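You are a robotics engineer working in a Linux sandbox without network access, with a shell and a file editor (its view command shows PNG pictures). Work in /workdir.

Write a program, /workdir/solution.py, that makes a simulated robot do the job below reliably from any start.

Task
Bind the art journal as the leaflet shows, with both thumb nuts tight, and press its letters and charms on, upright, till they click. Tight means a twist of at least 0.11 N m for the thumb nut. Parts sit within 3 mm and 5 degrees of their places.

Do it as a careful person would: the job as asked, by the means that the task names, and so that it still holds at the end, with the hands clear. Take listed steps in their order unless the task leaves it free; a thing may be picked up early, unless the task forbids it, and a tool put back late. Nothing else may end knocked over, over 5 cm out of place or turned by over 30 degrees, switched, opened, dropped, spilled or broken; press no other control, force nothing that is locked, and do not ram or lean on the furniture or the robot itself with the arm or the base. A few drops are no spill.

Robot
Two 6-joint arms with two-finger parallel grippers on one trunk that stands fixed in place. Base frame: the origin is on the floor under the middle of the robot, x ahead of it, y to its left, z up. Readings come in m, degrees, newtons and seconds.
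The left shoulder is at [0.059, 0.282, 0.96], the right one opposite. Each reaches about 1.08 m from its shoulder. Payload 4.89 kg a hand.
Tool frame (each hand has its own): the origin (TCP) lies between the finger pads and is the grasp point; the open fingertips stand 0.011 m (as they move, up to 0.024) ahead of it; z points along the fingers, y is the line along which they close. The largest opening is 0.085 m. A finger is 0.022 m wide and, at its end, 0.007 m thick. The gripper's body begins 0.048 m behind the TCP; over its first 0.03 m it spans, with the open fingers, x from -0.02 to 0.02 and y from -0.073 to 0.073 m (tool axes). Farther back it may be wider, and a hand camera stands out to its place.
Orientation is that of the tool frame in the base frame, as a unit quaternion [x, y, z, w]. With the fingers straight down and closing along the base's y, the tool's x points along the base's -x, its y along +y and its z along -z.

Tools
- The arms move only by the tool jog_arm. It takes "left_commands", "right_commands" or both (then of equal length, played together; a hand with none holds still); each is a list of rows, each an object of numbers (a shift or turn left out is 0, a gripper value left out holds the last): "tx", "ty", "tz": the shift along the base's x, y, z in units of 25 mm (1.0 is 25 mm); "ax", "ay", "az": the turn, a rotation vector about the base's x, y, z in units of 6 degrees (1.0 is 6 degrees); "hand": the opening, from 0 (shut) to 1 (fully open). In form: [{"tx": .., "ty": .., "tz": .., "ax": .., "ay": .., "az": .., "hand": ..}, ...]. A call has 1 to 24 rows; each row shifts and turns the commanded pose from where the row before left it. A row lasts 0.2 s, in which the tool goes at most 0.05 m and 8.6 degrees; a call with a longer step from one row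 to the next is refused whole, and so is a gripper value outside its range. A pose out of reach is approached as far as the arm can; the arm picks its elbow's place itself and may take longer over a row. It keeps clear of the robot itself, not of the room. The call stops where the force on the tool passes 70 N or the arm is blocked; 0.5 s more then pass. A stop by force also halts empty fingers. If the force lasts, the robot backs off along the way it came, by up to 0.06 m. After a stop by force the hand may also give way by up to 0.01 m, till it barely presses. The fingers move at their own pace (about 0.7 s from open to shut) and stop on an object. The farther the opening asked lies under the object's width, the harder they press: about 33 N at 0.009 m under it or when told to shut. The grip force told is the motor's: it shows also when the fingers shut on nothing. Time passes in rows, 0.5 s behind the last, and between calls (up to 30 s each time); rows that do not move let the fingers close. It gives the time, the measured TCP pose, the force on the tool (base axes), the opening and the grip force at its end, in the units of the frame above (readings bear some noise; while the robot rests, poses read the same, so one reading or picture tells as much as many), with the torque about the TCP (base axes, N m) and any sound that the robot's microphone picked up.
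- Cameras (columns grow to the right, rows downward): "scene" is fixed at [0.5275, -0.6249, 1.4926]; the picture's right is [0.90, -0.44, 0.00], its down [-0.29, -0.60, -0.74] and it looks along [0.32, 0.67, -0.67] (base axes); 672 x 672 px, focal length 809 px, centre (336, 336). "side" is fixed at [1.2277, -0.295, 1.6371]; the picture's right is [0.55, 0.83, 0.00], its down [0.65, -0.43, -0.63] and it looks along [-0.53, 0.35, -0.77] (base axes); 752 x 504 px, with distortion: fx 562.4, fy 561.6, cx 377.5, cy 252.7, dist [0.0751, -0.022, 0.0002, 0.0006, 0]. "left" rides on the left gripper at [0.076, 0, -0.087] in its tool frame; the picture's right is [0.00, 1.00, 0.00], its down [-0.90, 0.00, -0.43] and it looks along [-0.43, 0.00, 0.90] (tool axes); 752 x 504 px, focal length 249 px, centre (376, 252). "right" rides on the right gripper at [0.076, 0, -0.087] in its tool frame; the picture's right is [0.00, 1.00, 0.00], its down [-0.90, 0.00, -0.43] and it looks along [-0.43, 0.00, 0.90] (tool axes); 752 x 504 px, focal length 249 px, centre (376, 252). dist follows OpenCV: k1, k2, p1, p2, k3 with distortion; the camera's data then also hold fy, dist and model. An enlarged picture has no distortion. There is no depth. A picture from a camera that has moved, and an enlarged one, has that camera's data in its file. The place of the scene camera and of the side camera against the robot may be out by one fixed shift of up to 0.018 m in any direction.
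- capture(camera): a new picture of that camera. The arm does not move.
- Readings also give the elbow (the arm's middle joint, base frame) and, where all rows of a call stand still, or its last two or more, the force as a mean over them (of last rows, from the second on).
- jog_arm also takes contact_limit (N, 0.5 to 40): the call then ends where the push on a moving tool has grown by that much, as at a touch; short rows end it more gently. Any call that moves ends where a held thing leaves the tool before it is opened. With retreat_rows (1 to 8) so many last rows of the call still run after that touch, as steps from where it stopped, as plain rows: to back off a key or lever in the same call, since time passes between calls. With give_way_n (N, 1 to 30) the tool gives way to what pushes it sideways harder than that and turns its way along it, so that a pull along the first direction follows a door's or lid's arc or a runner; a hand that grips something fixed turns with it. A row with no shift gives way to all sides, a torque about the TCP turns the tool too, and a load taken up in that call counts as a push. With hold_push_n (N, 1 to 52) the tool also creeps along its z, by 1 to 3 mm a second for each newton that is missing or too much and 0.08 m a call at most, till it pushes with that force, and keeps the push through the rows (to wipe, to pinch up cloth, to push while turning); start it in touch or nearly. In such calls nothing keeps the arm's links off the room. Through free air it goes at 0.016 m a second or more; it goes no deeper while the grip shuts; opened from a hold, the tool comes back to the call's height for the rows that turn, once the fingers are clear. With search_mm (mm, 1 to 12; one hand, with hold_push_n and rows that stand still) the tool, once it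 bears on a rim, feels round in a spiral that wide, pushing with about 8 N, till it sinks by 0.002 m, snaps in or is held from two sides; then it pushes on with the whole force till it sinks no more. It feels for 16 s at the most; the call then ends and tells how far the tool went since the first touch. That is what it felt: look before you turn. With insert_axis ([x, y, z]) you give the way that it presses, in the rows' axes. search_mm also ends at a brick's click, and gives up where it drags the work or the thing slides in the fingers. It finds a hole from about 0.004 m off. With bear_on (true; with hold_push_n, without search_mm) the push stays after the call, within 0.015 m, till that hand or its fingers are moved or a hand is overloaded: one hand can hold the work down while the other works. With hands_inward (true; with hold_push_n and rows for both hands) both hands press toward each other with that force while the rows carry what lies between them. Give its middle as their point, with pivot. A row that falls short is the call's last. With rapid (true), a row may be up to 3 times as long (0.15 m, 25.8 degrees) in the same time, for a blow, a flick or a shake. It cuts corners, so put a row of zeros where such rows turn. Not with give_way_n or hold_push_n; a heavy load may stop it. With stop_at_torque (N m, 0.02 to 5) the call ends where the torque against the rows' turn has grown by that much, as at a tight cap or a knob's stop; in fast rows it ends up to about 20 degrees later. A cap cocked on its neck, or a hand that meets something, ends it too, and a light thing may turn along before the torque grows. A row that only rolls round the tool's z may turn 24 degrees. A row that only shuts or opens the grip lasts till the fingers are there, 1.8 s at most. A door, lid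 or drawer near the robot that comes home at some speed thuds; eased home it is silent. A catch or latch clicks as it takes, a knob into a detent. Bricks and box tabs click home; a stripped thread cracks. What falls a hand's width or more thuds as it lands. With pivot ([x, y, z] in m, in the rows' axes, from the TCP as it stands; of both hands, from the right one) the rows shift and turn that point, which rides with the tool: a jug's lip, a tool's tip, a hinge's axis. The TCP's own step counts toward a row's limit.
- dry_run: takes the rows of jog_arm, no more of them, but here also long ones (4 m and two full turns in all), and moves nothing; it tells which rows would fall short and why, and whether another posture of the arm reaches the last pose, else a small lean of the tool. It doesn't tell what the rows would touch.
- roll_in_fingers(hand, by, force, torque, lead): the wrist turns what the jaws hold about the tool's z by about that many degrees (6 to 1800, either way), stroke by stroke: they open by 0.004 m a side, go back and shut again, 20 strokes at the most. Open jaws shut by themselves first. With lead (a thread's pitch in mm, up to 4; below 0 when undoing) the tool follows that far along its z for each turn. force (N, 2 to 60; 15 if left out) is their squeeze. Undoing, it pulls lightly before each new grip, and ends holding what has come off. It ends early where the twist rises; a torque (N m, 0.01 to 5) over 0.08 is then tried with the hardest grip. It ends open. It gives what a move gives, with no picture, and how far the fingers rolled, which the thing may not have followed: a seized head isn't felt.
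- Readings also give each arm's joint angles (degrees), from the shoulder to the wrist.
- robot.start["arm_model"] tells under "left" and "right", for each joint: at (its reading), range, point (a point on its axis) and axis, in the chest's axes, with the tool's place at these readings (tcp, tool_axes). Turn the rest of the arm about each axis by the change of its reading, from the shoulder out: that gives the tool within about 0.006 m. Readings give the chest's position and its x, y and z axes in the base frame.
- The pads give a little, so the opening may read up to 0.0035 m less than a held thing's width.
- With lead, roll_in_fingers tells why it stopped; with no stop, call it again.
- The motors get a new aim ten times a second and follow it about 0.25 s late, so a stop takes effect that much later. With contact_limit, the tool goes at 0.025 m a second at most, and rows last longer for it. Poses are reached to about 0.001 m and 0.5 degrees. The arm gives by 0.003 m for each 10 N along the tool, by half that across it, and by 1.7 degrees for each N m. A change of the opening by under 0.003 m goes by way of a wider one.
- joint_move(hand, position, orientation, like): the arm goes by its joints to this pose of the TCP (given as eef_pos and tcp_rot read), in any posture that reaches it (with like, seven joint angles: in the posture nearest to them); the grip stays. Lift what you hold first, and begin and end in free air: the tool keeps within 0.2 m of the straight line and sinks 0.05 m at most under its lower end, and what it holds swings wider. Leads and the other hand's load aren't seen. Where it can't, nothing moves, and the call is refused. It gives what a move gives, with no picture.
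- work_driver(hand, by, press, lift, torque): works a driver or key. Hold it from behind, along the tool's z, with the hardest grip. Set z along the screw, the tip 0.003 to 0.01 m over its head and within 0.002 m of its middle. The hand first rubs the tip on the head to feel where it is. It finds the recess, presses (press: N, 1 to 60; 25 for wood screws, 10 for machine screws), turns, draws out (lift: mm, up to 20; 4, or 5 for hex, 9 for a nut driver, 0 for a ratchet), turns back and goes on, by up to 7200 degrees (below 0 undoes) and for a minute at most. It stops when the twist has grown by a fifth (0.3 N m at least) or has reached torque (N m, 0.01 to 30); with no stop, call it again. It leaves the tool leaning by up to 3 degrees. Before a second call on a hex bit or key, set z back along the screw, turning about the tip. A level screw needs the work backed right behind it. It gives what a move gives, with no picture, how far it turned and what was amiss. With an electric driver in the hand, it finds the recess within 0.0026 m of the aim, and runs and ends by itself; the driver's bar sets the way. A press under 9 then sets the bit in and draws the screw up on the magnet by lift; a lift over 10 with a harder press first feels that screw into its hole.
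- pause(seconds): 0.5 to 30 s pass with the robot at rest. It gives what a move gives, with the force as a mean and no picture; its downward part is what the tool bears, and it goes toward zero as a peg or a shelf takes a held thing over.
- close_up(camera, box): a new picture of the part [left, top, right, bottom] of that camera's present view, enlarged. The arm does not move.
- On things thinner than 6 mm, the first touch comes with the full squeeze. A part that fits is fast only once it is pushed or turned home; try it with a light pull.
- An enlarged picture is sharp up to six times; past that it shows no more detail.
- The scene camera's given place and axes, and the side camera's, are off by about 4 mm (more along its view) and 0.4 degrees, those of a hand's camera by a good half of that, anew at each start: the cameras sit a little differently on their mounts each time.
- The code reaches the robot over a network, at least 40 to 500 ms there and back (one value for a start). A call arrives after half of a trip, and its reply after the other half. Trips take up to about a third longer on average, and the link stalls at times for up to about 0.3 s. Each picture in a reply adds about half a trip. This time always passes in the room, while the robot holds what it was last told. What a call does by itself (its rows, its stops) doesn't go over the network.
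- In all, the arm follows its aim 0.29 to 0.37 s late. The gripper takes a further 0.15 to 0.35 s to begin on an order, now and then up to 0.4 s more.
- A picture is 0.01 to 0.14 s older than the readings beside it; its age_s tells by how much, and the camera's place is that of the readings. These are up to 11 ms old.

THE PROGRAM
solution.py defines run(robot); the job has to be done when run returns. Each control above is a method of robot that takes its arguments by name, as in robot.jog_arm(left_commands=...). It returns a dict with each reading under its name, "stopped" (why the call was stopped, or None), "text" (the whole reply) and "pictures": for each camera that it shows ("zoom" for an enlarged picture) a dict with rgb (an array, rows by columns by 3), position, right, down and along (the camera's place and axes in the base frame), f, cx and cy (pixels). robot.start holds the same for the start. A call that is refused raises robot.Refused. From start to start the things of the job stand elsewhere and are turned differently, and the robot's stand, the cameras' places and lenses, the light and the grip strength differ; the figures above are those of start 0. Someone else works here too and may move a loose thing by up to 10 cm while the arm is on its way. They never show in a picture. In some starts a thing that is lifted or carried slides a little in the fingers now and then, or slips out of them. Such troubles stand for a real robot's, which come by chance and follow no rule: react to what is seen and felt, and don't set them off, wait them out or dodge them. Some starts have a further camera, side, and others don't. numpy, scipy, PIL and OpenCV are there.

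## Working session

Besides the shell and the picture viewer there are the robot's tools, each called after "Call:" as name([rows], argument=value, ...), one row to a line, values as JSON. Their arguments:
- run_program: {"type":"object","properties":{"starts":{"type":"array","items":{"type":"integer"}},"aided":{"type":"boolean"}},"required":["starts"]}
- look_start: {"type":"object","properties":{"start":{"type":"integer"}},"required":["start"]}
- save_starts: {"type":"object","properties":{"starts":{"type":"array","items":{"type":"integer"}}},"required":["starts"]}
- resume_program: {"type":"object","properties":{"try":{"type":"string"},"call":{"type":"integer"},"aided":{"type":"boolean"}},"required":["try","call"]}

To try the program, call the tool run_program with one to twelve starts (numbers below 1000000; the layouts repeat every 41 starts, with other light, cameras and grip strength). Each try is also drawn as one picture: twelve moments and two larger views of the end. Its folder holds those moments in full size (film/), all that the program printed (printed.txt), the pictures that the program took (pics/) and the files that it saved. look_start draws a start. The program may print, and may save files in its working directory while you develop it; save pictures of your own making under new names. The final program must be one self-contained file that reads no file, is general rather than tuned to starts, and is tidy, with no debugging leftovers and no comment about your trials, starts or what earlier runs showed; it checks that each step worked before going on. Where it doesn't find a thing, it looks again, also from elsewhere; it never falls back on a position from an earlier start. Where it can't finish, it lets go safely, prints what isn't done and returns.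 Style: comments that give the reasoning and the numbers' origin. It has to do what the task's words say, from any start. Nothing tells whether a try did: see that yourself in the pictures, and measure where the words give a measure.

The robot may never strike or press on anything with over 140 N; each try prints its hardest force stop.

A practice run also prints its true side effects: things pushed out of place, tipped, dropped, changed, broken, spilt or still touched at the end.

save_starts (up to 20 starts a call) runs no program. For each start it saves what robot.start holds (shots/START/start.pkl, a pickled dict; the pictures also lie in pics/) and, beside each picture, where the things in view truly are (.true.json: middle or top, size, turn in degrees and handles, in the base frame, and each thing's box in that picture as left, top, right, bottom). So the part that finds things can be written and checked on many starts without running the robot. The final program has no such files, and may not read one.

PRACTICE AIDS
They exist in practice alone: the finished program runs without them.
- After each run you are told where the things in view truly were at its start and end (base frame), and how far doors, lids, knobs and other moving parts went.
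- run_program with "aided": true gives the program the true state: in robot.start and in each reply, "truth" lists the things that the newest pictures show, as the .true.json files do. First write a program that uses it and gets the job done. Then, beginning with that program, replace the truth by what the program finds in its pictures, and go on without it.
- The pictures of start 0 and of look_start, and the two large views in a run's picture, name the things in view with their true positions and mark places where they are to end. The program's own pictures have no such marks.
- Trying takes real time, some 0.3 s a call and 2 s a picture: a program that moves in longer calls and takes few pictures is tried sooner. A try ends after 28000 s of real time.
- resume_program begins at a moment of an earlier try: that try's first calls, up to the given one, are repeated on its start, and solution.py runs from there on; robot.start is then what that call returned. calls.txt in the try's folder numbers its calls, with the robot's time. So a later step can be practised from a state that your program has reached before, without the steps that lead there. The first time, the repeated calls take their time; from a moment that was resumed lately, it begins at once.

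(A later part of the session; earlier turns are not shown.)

```bash
cd /workdir; wc -l src/*.py tools/*.py exp/*.py
```

```text
   177 src/10_core.py
   183 src/20_arm.py
    88 src/30_calib.py
   234 src/35_shapes.py
   115 src/40_bench.py
   157 src/45_kinds.py
   256 src/48_finder.py
   117 src/50_motion.py
    43 tools/ba.py
    53 tools/ba2.py
    51 tools/ba3.py
     7 tools/build.py
    85 tools/dbg.py
     8 tools/ed.py
    43 tools/ev.py
    16 tools/mont.py
    12 tools/mv.py
    17 tools/show.py
     8 tools/truth.py
    29 exp/geo.py
    52 exp/nut.py
   101 exp/old_pages.py
    39 exp/stack.py
    33 exp/survey.py
  1924 total
```

```bash
cd /workdir; cat src/00* src/10_core.py src/20_arm.py 2>/dev/null
```

```text
import functools
import itertools
import math

import cv2
import numpy as np
from scipy.sparse import coo_matrix
from scipy.sparse.csgraph import connected_components
from scipy.spatial.transform import Rotation

MM = 0.001
EX, EY, EZ = np.eye(3)


class Trouble(Exception):
    """A step has failed in a way that trying it again will not mend."""


class Mishap(Exception):
    """A try has gone wrong; after a new look it can be made again."""


# ======================================================================
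# Geometry
# ======================================================================

def unit(v):
    v = np.asarray(v, float)
    return v / np.maximum(np.linalg.norm(v, axis=-1, keepdims=True), 1e-12)


def turn(axis, degrees):
    """The rotation matrix for a turn about an axis."""
    return cv2.Rodrigues(unit(axis) * math.radians(degrees))[0]


def rotvec(matrix):
    return Rotation.from_matrix(matrix).as_rotvec()


def angle_between(a, b):
    return math.degrees(math.acos(np.clip(unit(a) @ unit(b), -1, 1)))


def wrapped(degrees, period=360):
    return (degrees + period / 2) % period - period / 2


def least_turn(a, b):
    """The smallest rotation that takes the direction a to b."""
    return turn(np.cross(a, b), angle_between(a, b))


def ball(middle, radius):
    """Some points on a ball."""
    return middle + radius * unit([way for way in itertools.product((-1, 0, 1), repeat=3) if any(way)])


class Pose:
    """A rigid frame: its origin p and the matrix R of its axes."""

    def __init__(self, p=(0, 0, 0), R=np.eye(3)):
        self.p, self.R = np.array(p, float), np.array(R, float)

    def __matmul__(self, other):
        return Pose(self(other.p), self.R @ other.R)

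    def __call__(self, points):
        return np.asarray(points, float) @ self.R.T + self.p

    def local(self, points):
        return (np.asarray(points, float) - self.p) @ self.R

    def inverse(self):
        return Pose(-self.p @ self.R, self.R.T)

    def shifted(self, by):
        return Pose(self.p + by, self.R)

    def nudged(self, step):
        """Shifted by step[:3] and turned by step[3:], in its own axes."""
        return self @ Pose(step[:3], cv2.Rodrigues(np.array(step[3:], float))[0])

    def offset_from(self, other):
        """The step with which other.nudged gives this pose."""
        return np.r_[other.local(self.p), rotvec(other.R.T @ self.R)]

    @property
    def tilt(self):
        return angle_between(self.R[:, 2], EZ)

    @property
    def yaw(self):
        level = least_turn(self.R[:, 2], EZ) @ self.R
        return math.degrees(math.atan2(level[1, 0], level[0, 0]))


# Fingers straight down, closing along y, the camera on the robot's side.
DOWN = np.diag([-1.0, 1.0, -1.0])


def hand_axes(yaw=0.0, pitch=0.0):
    """Tool axes: the fingers raised forward by pitch, then turned by yaw."""
    return turn(EZ, yaw) @ turn(EY, -pitch) @ DOWN


def lean_and_yaw(axes):
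    """Splits tool axes into a turn about the vertical and a lean after it."""
    lean = least_turn(-EZ, axes[:, 2])
    return rotvec(lean), Pose(R=lean.T @ axes @ DOWN).yaw


# ======================================================================
# Pictures
# ======================================================================

# The hand camera as the robot's description gives it: its place and axes in
# the tool frame, and its picture.
CAMERA = Pose([0.076, 0, -0.087], turn(EY, -25.45) @ turn(EZ, 90))
PICTURE_SIZE = np.array([752, 504])
FOCAL_LENGTH = 249.0


class View:
    """A picture and the pose of the camera that took it."""

    def __init__(self, picture):
        self.rgb = np.ascontiguousarray(picture["rgb"])
        self.f = picture["f"]
        # The given centre counts from the picture's edge, indices count from
        # the first pixel's middle.
        self.centre = np.array([picture["cx"], picture["cy"]]) - 0.5
        axes = np.array([picture[k] for k in ("right", "down", "along")]).T
        self.stated = Pose(picture["position"], Rotation.from_matrix(axes).as_matrix())
        self.pose = self.stated
        self.smooth = cv2.GaussianBlur(self.rgb, (0, 0), 0.7)
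        # The arm that bore the camera, its tool's pose, and each hand that
        # may show in the picture, as its pose and its opening.
        self.arm, self.tool, self.hands = None, None, []

    def project(self, points):
        local = self.pose.local(points)
        return local[..., :2] / np.maximum(local[..., 2:], 1e-3) * self.f + self.centre

    def rays(self, pixels):
        flat = (np.asarray(pixels, float) - self.centre) / self.f
        flat = np.concatenate([flat, np.ones(flat.shape[:-1] + (1,))], axis=-1)
        return unit(flat @ self.pose.R.T)

    def on_level(self, pixels, z):
        """Where the pixels' rays meet the height z."""
        rays = self.rays(pixels)
        return self.pose.p + rays * (z - self.pose.p[2]) / rays[..., 2:]

    def holds(self, pixels, margin=1):
        size = np.array(self.rgb.shape[1::-1])
        return np.all((pixels >= margin) & (pixels <= size - 1 - margin), axis=-1)


def sample(image, pixels):
    """The image's values at fractional pixels, in any array shape."""
    flat = np.asarray(pixels, np.float32).reshape(-1, 2)
    count = len(flat)
    # remap takes maps of at most 32767 a side, so fold the list into rows.
    width = min(max(count, 1), 1024)
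    flat = np.resize(flat, (-(-max(count, 1) // width), width, 2))
    values = cv2.remap(image, flat, None, cv2.INTER_LINEAR, borderMode=cv2.BORDER_REPLICATE)
    return values.reshape((-1,) + image.shape[2:])[:count].reshape(
        np.shape(pixels)[:-1] + image.shape[2:])


def meeting_point(origins, rays):
    """The point nearest to some rays, and how far the worst one misses it."""
    across = np.eye(3) - rays[:, :, None] * rays[:, None, :]
    point = np.linalg.lstsq(across.sum(0), np.einsum("nij,nj->i", across, origins), rcond=None)[0]
    miss = np.einsum("nij,nj->ni", across, point - origins)
    return point, np.linalg.norm(miss, axis=1).max()
# ======================================================================
# The arms
# ======================================================================

FULL_OPENING = 0.085
ROW_SHIFT, ROW_TURN = 0.025, 6.0     # the units of jog_arm's rows
MOST_ROWS = 24


def fingertip(opening):
    """How far the fingertips stand ahead of the TCP. They swing on 57 mm
    links; the numbers fit the stated 11 mm (open) and 24 mm (shut)."""
    return math.sqrt(0.05715 ** 2 - (opening / 2 - 0.0049) ** 2) - 0.0328


class Arm:
    """One arm with its gripper and camera."""

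    def __init__(self, crew, name):
        self.crew, self.robot, self.name = crew, crew.robot, name
        self.side = 1 if name == "left" else -1
        model = self.robot.start["arm_model"][name]
        joints = np.array(model["point"]) + self.robot.start["chest position"]
        across = unit(model["axis"][1])

        def length(a, b):
            return np.linalg.norm(np.cross(joints[a] - joints[b], across))

        self.shoulder = joints[0]
        self.upper, self.fore = length(1, 3), length(3, 4)
        self.link = np.linalg.norm((joints[6] - joints[5])[:2])
        self.inset = abs((joints[5] - joints[0]) @ across)
        self.hand = self.link + np.linalg.norm(np.array(model["tcp"]) - model["point"][6])
        self.limits = np.array(model["range"])
        # The camera's mount is known to some millimetres until calibrated.
        self.mount = CAMERA
        self.stated_mounts = []
        # The part in the fingers, with its pose in the tool frame.
        self.load = None

    # ---- readings ----------------------------------------------------

    def reading(self, key):
        return self.crew.readings[f"{self.name}_{key}"]

    @property
    def other(self):
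        return self.crew.right if self is self.crew.left else self.crew.left

    @property
    def pose(self):
        return Pose(self.reading("eef_pos"), Rotation.from_quat(self.reading("tcp_rot")).as_matrix())

    @property
    def opening(self):
        return self.reading("gripper_width")

    # ---- reach -------------------------------------------------------

    def slack(self, tool):
        """How much farther (m) the arm could stretch at this pose; below
        zero if the pose is out of reach in the elbow-up posture."""
        wrist = tool.p - self.hand * tool.R[:, 2] - self.shoulder
        distance = math.hypot(wrist[0], wrist[1])
        if distance < 2 * self.inset:
            return -1.0
        heading = math.atan2(wrist[1], wrist[0]) + self.side * math.asin(self.inset / distance)
        ahead = np.array([math.cos(heading), math.sin(heading), 0])
        forward, downward = tool.R[:, 2] @ ahead, -tool.R[2, 2]
        if math.hypot(forward, downward) < 0.4:
            return -1.0     # near the wrist's singularity
        pitch = math.atan2(forward, downward)
        out = wrist @ ahead - self.link * math.cos(pitch)
        up = wrist[2] - self.link * math.sin(pitch)
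        span = math.hypot(out, up)
        slack = self.upper + self.fore - span
        if slack <= 0:
            return slack
        elbow = math.acos((span ** 2 - self.upper ** 2 - self.fore ** 2) / (2 * self.upper * self.fore))
        shoulder = math.atan2(out, up) - math.atan2(
            self.fore * math.sin(elbow), self.upper + self.fore * math.cos(elbow))
        link = ahead * math.cos(pitch) + EZ * math.sin(pitch)
        roll = math.atan2(link @ tool.R[:, 1], -link @ tool.R[:, 0])
        angles = np.degrees([shoulder, elbow, shoulder + elbow + pitch, roll])
        limits = self.limits[[1, 3, 4, 6]]
        if np.any(angles < limits[:, 0] + 3) or np.any(angles > limits[:, 1] - 3):
            return -1.0
        return slack

    def unwound(self, tool):
        """The pose's lean and yaw, the yaw counted as the wrist can roll."""
        lean, yaw = lean_and_yaw(tool.R)
        wrist = tool.p - self.hand * tool.R[:, 2] - self.shoulder
        heading = math.degrees(math.atan2(wrist[1], wrist[0]) + self.side * math.asin(
            min(1.0, self.inset / math.hypot(wrist[0], wrist[1]))))
        return lean, heading + wrapped(yaw - heading)

    # ---- moving ------------------------------------------------------

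    def jog(self, rows, **options):
        """Plays rows; tells whether they ran to their end."""
        for first in range(0, len(rows), MOST_ROWS):
            chunk = {f"{self.name}_commands": rows[first:first + MOST_ROWS]}
            stopped = self.crew.note(self.robot.jog_arm(**chunk, **options))["stopped"]
            if self.load and (self.opening < 0.8 * MM or "left the tool" in (stopped or "")):
                load, self.load = self.load, None
                raise Mishap(f"the {load.kind.name} slipped out of the fingers", (self.pose @ load.pose).p)
            if stopped:
                return False
        return True

    def rows_through(self, poses, step, turn_step=8.0):
        """Rows for straight lines through the poses."""
        rows, last = [], self.pose
        for goal in poses:
            (lean0, yaw0), (lean1, yaw1) = self.unwound(last), self.unwound(goal)
            swing = math.hypot(yaw1 - yaw0, math.degrees(np.linalg.norm(lean1 - lean0)))
            count = max(1, math.ceil(max(np.linalg.norm(goal.p - last.p) / step, 1.05 * swing / turn_step)))
            shift, axes = (goal.p - last.p) / count / ROW_SHIFT, last.R
            for part in np.arange(1, count + 1) / count:
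                lean = cv2.Rodrigues(lean0 + part * (lean1 - lean0))[0]
                then = lean @ hand_axes(yaw0 + part * (yaw1 - yaw0))
                spin = np.degrees(rotvec(then @ axes.T)) / ROW_TURN
                rows.append(dict(zip(("tx", "ty", "tz", "ax", "ay", "az"), np.r_[shift, spin].tolist())))
                axes = then
            last = goal
        return rows

    def move(self, *poses, step=0.04, opening=None, limit=None, rest=0):
        """Moves through the poses; with limit (N), only until a touch. Tells
        whether it got there. Giving way at 30 N spares the work if anything
        is in the way, and such calls land truer than plain ones."""
        goal, here = poses[-1], self.pose
        # The arm's aim moves in whole millimetres.
        goal = Pose(here.p + np.round((goal.p - here.p) / MM) * MM, goal.R)
        rows = self.rows_through(poses[:-1] + (goal,), step) + [{} for _ in range(rest)]
        if opening is not None:
            rows[0]["hand"] = opening / FULL_OPENING
        options = {"give_way_n": 30}
        if limit:
            options["contact_limit"] = limit
        return self.jog(rows, **options)

    def grip(self, opening):
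        self.jog([{"hand": opening / FULL_OPENING}, {}])

    def release(self, opening):
        self.load = None
        self.grip(opening)

    # ---- seeing ------------------------------------------------------

    def look(self, points):
        """An enlarged picture that takes in the points."""
        local = (self.pose @ self.mount).local(points)
        pixels = local[:, :2] / np.maximum(local[:, 2:], 0.01) * FOCAL_LENGTH + PICTURE_SIZE / 2
        low, high = (np.clip(corner, 0, PICTURE_SIZE) for corner in (pixels.min(0), pixels.max(0)))
        half = PICTURE_SIZE / 2 * np.clip(((high - low) / PICTURE_SIZE).max(), 1 / 6, 1 / 1.25)
        middle = np.clip((low + high) / 2, half, PICTURE_SIZE - half)
        box = np.round(np.r_[middle - half, middle + half]).astype(int).tolist()
        view = View(self.robot.close_up(camera=self.name, box=box)["pictures"]["zoom"])
        # The tool's position reads truer than the camera's, and the camera's
        # axes finer than the tool's, so each gives its better half.
        self.stated_mounts.append(self.pose.R.T @ view.stated.R)
        stated = Rotation.from_matrix(self.stated_mounts).mean().as_matrix()
        view.arm, view.tool = self, Pose(self.pose.p, view.stated.R @ stated.T)
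        view.pose = view.tool @ self.mount
        view.hands = [(arm.pose, arm.opening) for arm in (self, self.other)]
        return view


class Crew:
    """Both arms, and the newest readings."""

    def __init__(self, robot):
        self.robot, self.readings = robot, robot.start
        self.sounds = []
        self.left, self.right = Arm(self, "left"), Arm(self, "right")

    def note(self, reply):
        self.readings = reply
        self.sounds.append(str(reply.get("heard", "")))
        return reply
```

```bash
cd /workdir; cat src/30_calib.py src/35_shapes.py src/40_bench.py
```

```text
# ======================================================================
# Calibrating the hand cameras
# ======================================================================

def feature_tracks(views):
    """Features found again in three or more views. Gives, for each sighting,
    its view's number, its ray in camera axes and its feature's number."""
    sift = cv2.SIFT_create(1800, contrastThreshold=0.02, enable_precise_upscale=True)
    owner, rays, marks = [], [], []
    for number, view in enumerate(views):
        points, found = sift.detectAndCompute(cv2.cvtColor(view.rgb, cv2.COLOR_RGB2GRAY), None)
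        marks.append(found if len(points) > 2 else np.zeros((0, 128), np.float32))
        owner += [number] * len(marks[-1])
        rays += [view.rays(point.pt) for point in points[:len(marks[-1])]]
    owner, rays = np.array(owner, int), np.reshape(rays, (-1, 3))
    first = np.searchsorted(owner, np.arange(len(views)))
    origins = np.array([view.pose.p for view in views])[owner]
    links = []
    # Views that look at places far apart share nothing.
    targets = [view.pose([0, 0, 0.3]) for view in views]
    for a, b in itertools.combinations(np.unique(owner), 2):
        if np.linalg.norm(targets[a] - targets[b]) > 0.27:
            continue
        for best, second in cv2.BFMatcher().knnMatch(marks[a], marks[b], k=2):
            if best.distance < 0.8 * second.distance:
                i, j = first[a] + best.queryIdx, first[b] + best.trainIdx
                # Even with the mount as stated, true rays pass within some mm.
                if abs(unit(np.cross(rays[i], rays[j])) @ (origins[i] - origins[j])) < 7 * MM:
                    links.append((i, j))
    graph = coo_matrix((np.ones(len(links)), np.reshape(links, (-1, 2)).T), shape=(len(owner),) * 2)
    group = connected_components(graph, directed=False)[1]
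    kept = []
    for label in np.flatnonzero(np.bincount(group) >= 3):
        members = np.flatnonzero(group == label)
        point, miss = meeting_point(origins[members], rays[members])
        # Nearer than 0.14 m is the gripper itself.
        if (len(set(owner[members])) == len(members) and miss < 7 * MM
                and np.linalg.norm(point - origins[members], axis=1).min() > 0.14):
            kept += [(member, label) for member in members]
    members, labels = np.reshape(kept, (-1, 2)).astype(int).T
    axes = np.array([view.pose.R for view in views])[owner[members]]
    return (owner[members], np.einsum("nji,nj->ni", axes, rays[members]),
            np.unique(labels, return_inverse=True)[1])


def calibrate(views):
    """Finds the cameras' true mounts: those for which the rays to the same
    features, seen from differently turned poses, meet. Tells whether the
    pictures were enough for it."""
    owner, rays, feature = feature_tracks(views)
    arms = list(dict.fromkeys(view.arm for view in views))
    if min(sum(views[k].arm is arm for k in owner) for arm in arms) < 100:
        return False
    # A mount is stated to be off by some 2 mm and a quarter of a degree, and
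    # each view's position reading by 0.15 mm.
    spread = np.r_[([3 * MM] * 3 + [math.radians(0.3)] * 3) * len(arms), [0.15 * MM] * 3 * len(views)]
    weight = np.ones(len(owner))
    gather = coo_matrix((weight, (feature, np.arange(len(owner))))).tocsr()

    def mounts(step):
        return {arm: arm.mount.nudged(step[6 * k:6 * k + 6]) for k, arm in enumerate(arms)}

    def misses(step):
        """How far (mm) each ray passes its feature's best point."""
        mount = mounts(step)
        poses = [view.tool @ mount[view.arm] for view in views]
        origins = (np.array([pose.p for pose in poses]) + step[6 * len(arms):].reshape(-1, 3))[owner, :, None]
        along = np.einsum("nij,nj->ni", np.array([pose.R for pose in poses])[owner], rays)
        across = np.eye(3) - along[:, :, None] * along[:, None, :]
        weighted = across * weight[:, None, None]
        points = np.linalg.solve((gather @ weighted.reshape(-1, 9)).reshape(-1, 3, 3),
                                 (gather @ (weighted @ origins)[..., 0])[..., None])
        return (across @ (points[feature] - origins))[..., 0] / MM

    step = np.zeros(len(spread))
    for scale in (2.0, 1.0, 0.5, 0.3, 0.2, 0.15, 0.15, 0.15):
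        now = misses(step)
        weight = 1 / (1 + (now ** 2).sum(1) / scale ** 2)
        now, trust = misses(step), np.sqrt(weight)[:, None] / 0.2
        slopes = np.array([((misses(step + 0.01 * nudge) - now) * trust).ravel() / 0.01 for nudge in np.diag(spread)])
        step -= spread * np.linalg.solve(slopes @ slopes.T + np.eye(len(step)), slopes @ (now * trust).ravel() + step / spread)
    if np.median(np.linalg.norm(misses(step), axis=1)) > 0.4:
        return False
    for arm, mount in mounts(step).items():
        arm.mount = mount
    for view in views:
        view.pose = view.tool @ view.arm.mount
    return True
# ======================================================================
# Solids: what hides things and what the hand must keep clear of
# ======================================================================

class Box:
    def __init__(self, pose, size, name=""):
        self.pose, self.half, self.name = pose, np.asarray(size, float) / 2, name

    def distance(self, points):
        over = np.abs(self.pose.local(points)) - self.half
        return np.linalg.norm(np.maximum(over, 0), axis=-1) + np.minimum(over.max(-1), 0)

    def met_at(self, eye, ways):
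        """How far along each way from the eye the box is met, as a multiple
        of that way; infinite where it is missed."""
        start, ways = self.pose.local(eye), ways @ self.pose.R
        ways = np.where(np.abs(ways) < 1e-9, 1e-9, ways)
        half = self.half - 0.2 * MM
        a, b = (-half - start) / ways, (half - start) / ways
        enter, leave = np.minimum(a, b).max(-1), np.maximum(a, b).min(-1)
        return np.where((enter < leave) & (leave > 0), enter, np.inf)

    def hides(self, eye, points, short=0.7 * MM):
        """Whether the line of sight meets the box before it nears the point."""
        return self.met_at(eye, points - eye) < 1 - short / np.linalg.norm(points - eye, axis=-1)


@functools.lru_cache(maxsize=None)
def hand_spheres(opening_mm):
    """The hand as spheres (x, y, z, radius) in the tool frame, measured in
    pictures that the other hand took of it."""
    half, tip = opening_mm / 2, fingertip(opening_mm * MM) / MM
    bend = 0.8 * (1 - opening_mm / 85)
    knuckle = (30.6 + 31.5 * math.cos(bend) + 3.8 * math.sin(bend),
               -83 + 31.5 * math.sin(bend) - 3.8 * math.cos(bend))
    joint = (half + 25.6, tip - 50)
    links = [  # from (y, z), to (y, z), half width in x, radius
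        ((half + 3.5, tip - 3.5), (half + 3.5, tip - 35), 11, 3.5),      # pad
        ((half + 0.5, tip - 0.5), (half + 6.5, tip - 0.5), 11, 0.5),     # its end
        ((half + 9.5, tip - 10), (half + 9.5, tip - 38), 9, 4),          # its back
        ((half + 8, tip - 44), joint, 13.5, 6),
        ((half + 8, tip - 44), (12.7, -77), 19.5, 6),
        (joint, knuckle, 13.5, 7)]
    spheres = []
    for start, end, width, radius in links:
        gap = max(1.3 * radius, 3)
        for y, z in np.linspace(start, end, math.ceil(math.dist(start, end) / gap) + 1):
            for x in np.linspace(radius - width, width - radius, math.ceil(2 * (width - radius) / gap) + 1):
                spheres += [(x, y, z, radius), (x, -y, z, radius)]
    spheres += [(0, y, -68, 20) for y in (-18, 0, 18)]                   # palm
    spheres += [(0, 0, z, 43) for z in range(-112, -300, -25)]           # body, wrist
    spheres += [(-47, 0, -97, 22), (-47, 0, -120, 22)]                   # connector
    spheres += [(86, 0, -99, 22), (58, 0, -113, 12)]                     # camera
    return np.array(spheres) * MM


def clearance(spheres, poses, solids):
    """The least gap, up to 0.03 m, between the spheres, taken at each pose,
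    and the solids."""
    centres = np.array([pose(spheres[:, :3]) for pose in poses])
    middles = centres.mean(0)
    spread = np.linalg.norm(centres - middles, axis=-1).max(0) + spheres[:, 3]
    gaps = np.full(len(poses), 0.03)
    for solid in solids:
        near = solid.distance(middles) < spread + 0.03
        if near.any():
            gaps = np.minimum(gaps, (solid.distance(centres[:, near]) - spheres[near, 3]).min(-1))
    return gaps


def hands_met_at(view, ways):
    """As Box.met_at, for the hands that stood in the view."""
    nearest = np.full(np.shape(ways)[:-1], np.inf)
    lengths = np.linalg.norm(ways, axis=-1)
    for tool, opening in view.hands:
        spheres = hand_spheres(round(opening / MM))
        centres, radii = tool(spheres[:, :3]) - view.pose.p, spheres[:, 3] + 0.7 * MM
        keep = np.linalg.norm(centres, axis=1) > radii + 25 * MM      # not the camera itself
        along = (ways / lengths[..., None]).astype(np.float32) @ centres[keep].T.astype(np.float32)
        inside = (radii ** 2 - (centres ** 2).sum(1))[keep].astype(np.float32) + along ** 2
        met = np.where((inside > 0) & (along > 0), along - np.sqrt(np.abs(inside)), np.inf)
        nearest = np.minimum(nearest, met.min(-1) / lengths)
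    return nearest


def in_sight(view, points, solids=()):
    seen = view.holds(view.project(points), 3) & (hands_met_at(view, points - view.pose.p) > 1)
    for solid in solids:
        seen &= ~solid.hides(view.pose.p, points)
    return seen


# ======================================================================
# Fitting a known shape to the edges in pictures
# ======================================================================

def rectangle(x, y):
    return np.array([(x, y), (-x, y), (-x, -y), (x, -y)]) / 2


def ellipse(x, y, count=40):
    angles = np.arange(count) * 2 * math.pi / count
    return np.c_[x * np.cos(angles), y * np.sin(angles)] / 2


class Edges:
    """Points on a shape's edges. Each has its edge's direction, the normals
    of the two faces that meet there, and whether the edge shows as a crease
    or only as the outline. All lengths are given in mm."""

    def __init__(self):
        self.table = np.zeros((0, 13))

    def add(self, rows):
        self.table = np.vstack([self.table, np.reshape(rows, (-1, 13))])

    def line(self, start, end, face_a, face_b, crease, spacing):
        start, end = np.array(start, float), np.array(end, float)
        count = max(1, round(np.linalg.norm(end - start) / spacing))
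        self.add([np.r_[(start + part * (end - start)) * MM, unit(end - start), face_a, face_b, crease]
                  for part in (np.arange(count) + 0.5) / count])

    def prism(self, outline, low, high, spacing, creases=True):
        corners = len(outline)
        sides = [np.append(unit((outline[(k + 1) % corners] - outline[k])[::-1] * (1, -1)), 0)
                 for k in range(corners)]
        for k, side in enumerate(sides):
            a, b = outline[k], outline[(k + 1) % corners]
            self.line((*a, high), (*b, high), EZ, side, creases, spacing)
            self.line((*a, low), (*b, low), -EZ, side, creases, spacing)
            self.line((*a, low), (*a, high), sides[k - 1], side, creases and corners == 4, spacing)
        return self

    def rim(self, outline, z, face=EZ, spacing=np.inf):
        """A closed line that is drawn on, or cut into, a face."""
        for a, b in zip(outline, np.roll(outline, -1, axis=0)):
            self.line((*a, z), (*b, z), face, face, True, spacing)
        return self

    def facing(self, eye):
        """The points and directions that show from an eye in the shape's frame."""
        sight = unit(eye - self.table[:, :3])
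        a, b = ((sight * self.table[:, k:k + 3]).sum(1) for k in (6, 9))
        shows = ((a > 0) != (b > 0)) | ((np.minimum(a, b) > 0.2) & (self.table[:, 12] > 0))
        return self.table[shows, :3], self.table[shows, 3:6]


def edge_evidence(view, points, directions, reach):
    """Looks across each projected edge, as far as reach (m), for the sharpest
    change of colour. Gives the pixels, the normals, pixels per metre, how far
    off (m) the change lies and how plain it is, from 0 to 1."""
    pixels = view.project(points)
    tangent = unit(view.project(points + directions * 0.1 * MM) - pixels)
    normal = tangent[:, ::-1] * (1, -1)
    scale = view.f / view.pose.local(points)[:, 2]
    span = max(2.0, reach * np.median(scale))
    stride = max(0.5, span / 14)
    steps = np.arange(-math.ceil(span / stride) - 2, math.ceil(span / stride) + 3) * stride
    line = pixels[:, None] + normal[:, None] * steps[:, None]
    ahead, behind = (sample(view.smooth, line + side * tangent[:, None] * max(1.0, stride)).astype(np.float32)
                     for side in (1, -1))
    profile = (ahead + behind) / 2
    # Contrast counts relative to the brightness, and a change along the edge
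    # tells of some other line that merely crosses this one.
    level = 40 + profile.mean((1, 2))[:, None]
    across = np.linalg.norm(profile[:, 2:] - profile[:, :-2], axis=2) / level / min(1.0, 2 * stride)
    sideways = np.linalg.norm(ahead - behind, axis=2)[:, 1:-1] / level
    strength = np.maximum(across - 0.5 * sideways, 0)
    inner = strength[:, 1:-1]
    peaks = (inner >= strength[:, :-2]) & (inner >= strength[:, 2:])
    best = np.argmax(np.sqrt(inner) * peaks * np.exp(-0.7 * (steps[2:-2] / span) ** 2), axis=1)
    row = np.arange(len(points))
    before, peak, after = (across[row, best + k] for k in range(3))
    shift = np.clip(0.5 * (after - before) / np.maximum(2 * peak - before - after, 1e-6), -1, 1)
    plain = np.clip((inner[row, best] - 0.025) / 0.075, 0, 1) * peaks[row, best]
    return pixels, normal, scale, (steps[2:-2][best] + shift * stride) / scale, plain


class Fit:
    """A shape's pose, the share of its visible edges that the pictures bear
    out, and how many edge points showed."""

    def __init__(self, pose, support=0.0, count=0):
        self.pose, self.support, self.count = pose, support, count


def fit_edges(edges, pose, views, reaches=(3, 2, 1.2, 0.7), leeway=None, solids=(), frame=Pose()):
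    """Moves the shape till its edges lie on those in the views; the solids
    may hide some of it. Leeway says how far (mm and degrees) it may be from
    the given pose, along and about the axes of a frame that rides on it."""
    start = pose
    leeway = np.array((10, 10, 10, 20, 20, 20) if leeway is None else leeway, float)
    in_frame = np.block([[frame.R.T, frame.R.T @ np.cross(np.eye(3), frame.p).T], [np.zeros((3, 3)), frame.R.T]])
    prior = in_frame.T @ np.diag(np.r_[leeway[:3] * MM, np.radians(leeway[3:])] ** -2) @ in_frame
    for reach in np.array(reaches) * MM:
        slopes, offsets, plain, grain = [], [], [], []
        for view in views:
            local, directions = edges.facing(pose.local(view.pose.p))
            seen = in_sight(view, pose(local), solids)
            if seen.sum() < 5:
                continue
            local, points = local[seen], pose(local[seen])
            pixels, normal, scale, offset, clear = edge_evidence(view, points, directions[seen] @ pose.R.T, reach)
            # The way, in the shape's axes, in which a point moves across its edge.
            slant = -((pixels - view.centre) / view.f * normal).sum(1)
            way = np.c_[normal, slant] @ view.pose.R.T @ pose.R
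            slopes.append(np.c_[way, np.cross(local, way)])
            offsets.append(offset)
            plain.append(clear)
            grain.append(1 / scale)
        if not slopes:
            return Fit(pose)
        slopes, offsets, plain, grain = map(np.concatenate, (slopes, offsets, plain, grain))
        drift, step = pose.offset_from(start), np.zeros(6)
        # Neighbouring points share their errors, so each counts for little.
        noise = 0.3 * MM + grain
        for width in reach * np.array([0.7, 0.5, 0.35, 0.25]):
            weight = plain / (1 + ((offsets - slopes @ step) / np.maximum(width, 0.5 * grain)) ** 2) ** 2 / noise ** 2
            normal_matrix = slopes.T @ (slopes * weight[:, None]) + prior
            step = np.linalg.solve(normal_matrix, slopes.T @ (weight * offsets) - prior @ drift)
        pose = pose.nudged(step)
    near = np.abs(offsets - slopes @ step) < 0.2 * MM + 0.7 * grain
    return Fit(pose, float(np.mean(plain * near)), len(plain))


def plan_view(view, frame, x_range, y_range, pixel):
    """The picture redrawn on the frame's x-y plane (rows along x, columns
    along y), and the point that each new pixel shows."""
    xs, ys = (np.arange(low, high, pixel) for low, high in (x_range, y_range))
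    points = frame(np.stack([*np.meshgrid(xs, ys, indexing="ij"), np.zeros((len(xs), len(ys)))], axis=-1))
    pixels = view.project(points)
    image = sample(view.rgb, pixels)
    image[~view.holds(pixels)] = 0
    return image, points
# ======================================================================
# The bench: the mat with its jig, rack and rails, and the leaflet
# ======================================================================
# All sizes are in mm, measured in calibrated pictures. The bench frame has
# its origin on the mat under the journal's middle; x points to the journal's
# head and y to its spine.

PAGE_SIZE = np.array([150, 108])
POSTS = np.array([(-40, 44), (40, 44)])
POST_TIP = 83.5
BACK_COVER_TOP = 34.0
TABLE_TOP = -9.0
TABLE_FRONT = -126.0
MAT_SIZE = np.array([208, 820])
SLOTS = -159.0 - 45 * np.arange(6)
LEAFLET_FOOT, LEAFLET_LEAN = 114.5, 16.0

JIG_EDGES = Edges().prism(rectangle(*PAGE_SIZE), 30, BACK_COVER_TOP, 4, creases=False)
JIG_EDGES.prism(rectangle(160, 118), 0, 30, 6, creases=False)
for post in POSTS:
    JIG_EDGES.prism(ellipse(5, 5, 16) + post, 38, 72, 1.5, creases=False)


class Bench:
    """Where the bench stands, and the solids that stand on it now."""

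    def __init__(self, frame):
        self.frame = frame
        self.stack_top = BACK_COVER_TOP     # the face of the last sheet bound
        self.on_top = []                    # boxes of what lies on that face
        self.loose = []                     # parts yet to be fitted
        self.rack_unseen = True

    def at(self, x, y, z):
        return self.frame(np.array([x, y, z]) * MM)

    def place_of(self, point):
        return self.frame.local(point) / MM

    def box(self, x, y, z, name):
        """A box from its three ranges."""
        ranges = np.array([x, y, z], float) * MM
        return Box(self.frame @ Pose(ranges.mean(1)), ranges[:, 1] - ranges[:, 0], name)

    def ground(self):
        return [self.box((TABLE_FRONT, 600), (-450, 1000), (-45, TABLE_TOP), "table"),
                self.box(*np.outer(MAT_SIZE / 2, (-1, 1)), (-20, 0), "mat")]

    def jig(self):
        return [self.box((-80, 80), (-59, 59), (0, 30), "jig"),
                self.box((-75, 75), (-54, 54), (30, self.stack_top), "stack")] + [
            self.box((x - 2.5, x + 2.5), (y - 2.5, y + 2.5), (30, POST_TIP), "post") for x, y in POSTS] + self.on_top

    def fixtures(self):
        lean = turn(EY, LEAFLET_LEAN)
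        leaflet = self.frame @ Pose(np.array([LEAFLET_FOOT, -35, TABLE_TOP]) * MM, lean) @ Pose([0.03, 0, 0.145])
        solids = [Box(leaflet, [0.06, 0.425, 0.30], "leaflet")]
        solids += [self.box((-100, 100), (y - 4, y + 4), (0, 8), "rail") for y in (265, 385)]
        solids += [self.box((x - 4, x + 4), (92, 120), (0, 8), "rest") for x in (-60, 60)]
        solids += [self.box((-62, 62), (y - 7, y + 9), (0, 24), "slot") for y in SLOTS]
        if self.rack_unseen:
            solids += [self.box((-75, 75), (y - 3, y + 6), (0, 108), "sheet") for y in SLOTS]
        return solids + self.jig()

    def solids(self, without=None):
        return self.ground() + self.fixtures() + [box for part in self.loose if part is not without for box in part.boxes()]

    def spots(self):
        """Points at which a part's middle may be: just over some surface."""
        ranges = np.arange(TABLE_FRONT, 170, 5), np.arange(-450, 600, 5), np.arange(-6, 96, 6)
        spots = self.frame(np.stack(np.meshgrid(*ranges), -1).reshape(-1, 3) * MM)
        gaps = {solid: solid.distance(spots) for solid in self.ground() + self.fixtures()}
        bearing = [gaps[solid] for solid in gaps if solid.name in ("table", "mat", "stack")]
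        return spots[(np.min(list(gaps.values()), axis=0) > MM) & (np.min(bearing, axis=0) < 22 * MM)]


def spot_jig(view):
    """Finds the black back cover in its light wooden frame. Gives the bench
    frame, to within a centimetre or two, or None."""
    pixel = 2.5
    # Patches (x, y, length, width) that must be dark, and that must be light.
    dark = [(x, y, 40, 30) for x in (-48, 0, 48) for y in (-32, 0)] + [(0, 32, 130, 30)]
    light = [(x, y, 5, 50) for x in (-78, 78) for y in (-25, 25)]
    light += [(x, y, 70, 5) for x in (-35, 35) for y in (-57, 57)]
    shown = np.stack(np.meshgrid(*(np.arange(0, n, 4) for n in view.rgb.shape[1::-1])), axis=-1)
    fingers = np.isfinite(hands_met_at(view, view.rays(shown))).astype(np.uint8)
    fingers = cv2.dilate(cv2.resize(fingers, view.rgb.shape[1::-1]), np.ones((25, 25)))
    best = (0.15, None)
    for height, yaw in itertools.product(np.arange(0.72, view.pose.p[2] - 0.22, 0.02), range(-24, 25, 6)):
        plane = Pose([view.pose.p[0] + 0.3, view.pose.p[1], height], turn(EZ, yaw))
        image, points = plan_view(view, plane, (-0.3, 0.35), (-0.4, 0.4), pixel * MM)
        pixels = view.project(points)
        level = np.log(image[..., 0].astype(np.float32) + 20)
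        level[~view.holds(pixels) | (sample(fingers, pixels) > 0)] = np.log(np.median(view.rgb) + 20)

        def means(image, patches):
            blurred = {size: cv2.blur(image, (round(size[1] / pixel), round(size[0] / pixel)))
                       for size in {patch[2:] for patch in patches}}
            return [np.roll(blurred[patch[2:]], (-round(patch[0] / pixel), -round(patch[1] / pixel)), (0, 1))
                    for patch in patches]

        match = np.min(means(cv2.dilate(level, None), light), axis=0) - np.max(means(level, dark), axis=0)
        spot = np.unravel_index(np.argmax(match), match.shape)
        if match[spot] > best[0]:
            best = match[spot], Pose(points[spot] - EZ * BACK_COVER_TOP * MM, plane.R)
    return best[1]


def fit_jig(frame, views):
    """The bench frame, from the jig's outline and its posts."""
    leeway = (30, 30, 30, 0.01, 0.01, 10)
    frame = fit_edges(JIG_EDGES, frame, views, (16, 12, 8, 6, 4, 3), leeway).pose
    # The block hides its own far edges; it is taken smaller to spare the near ones.
    core = Bench(frame).box((-77, 77), (-56, 56), (0, 27), "jig")
    return fit_edges(JIG_EDGES, frame, views, (2, 1.5, 1, 0.7, 0.7), leeway, [core])
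```

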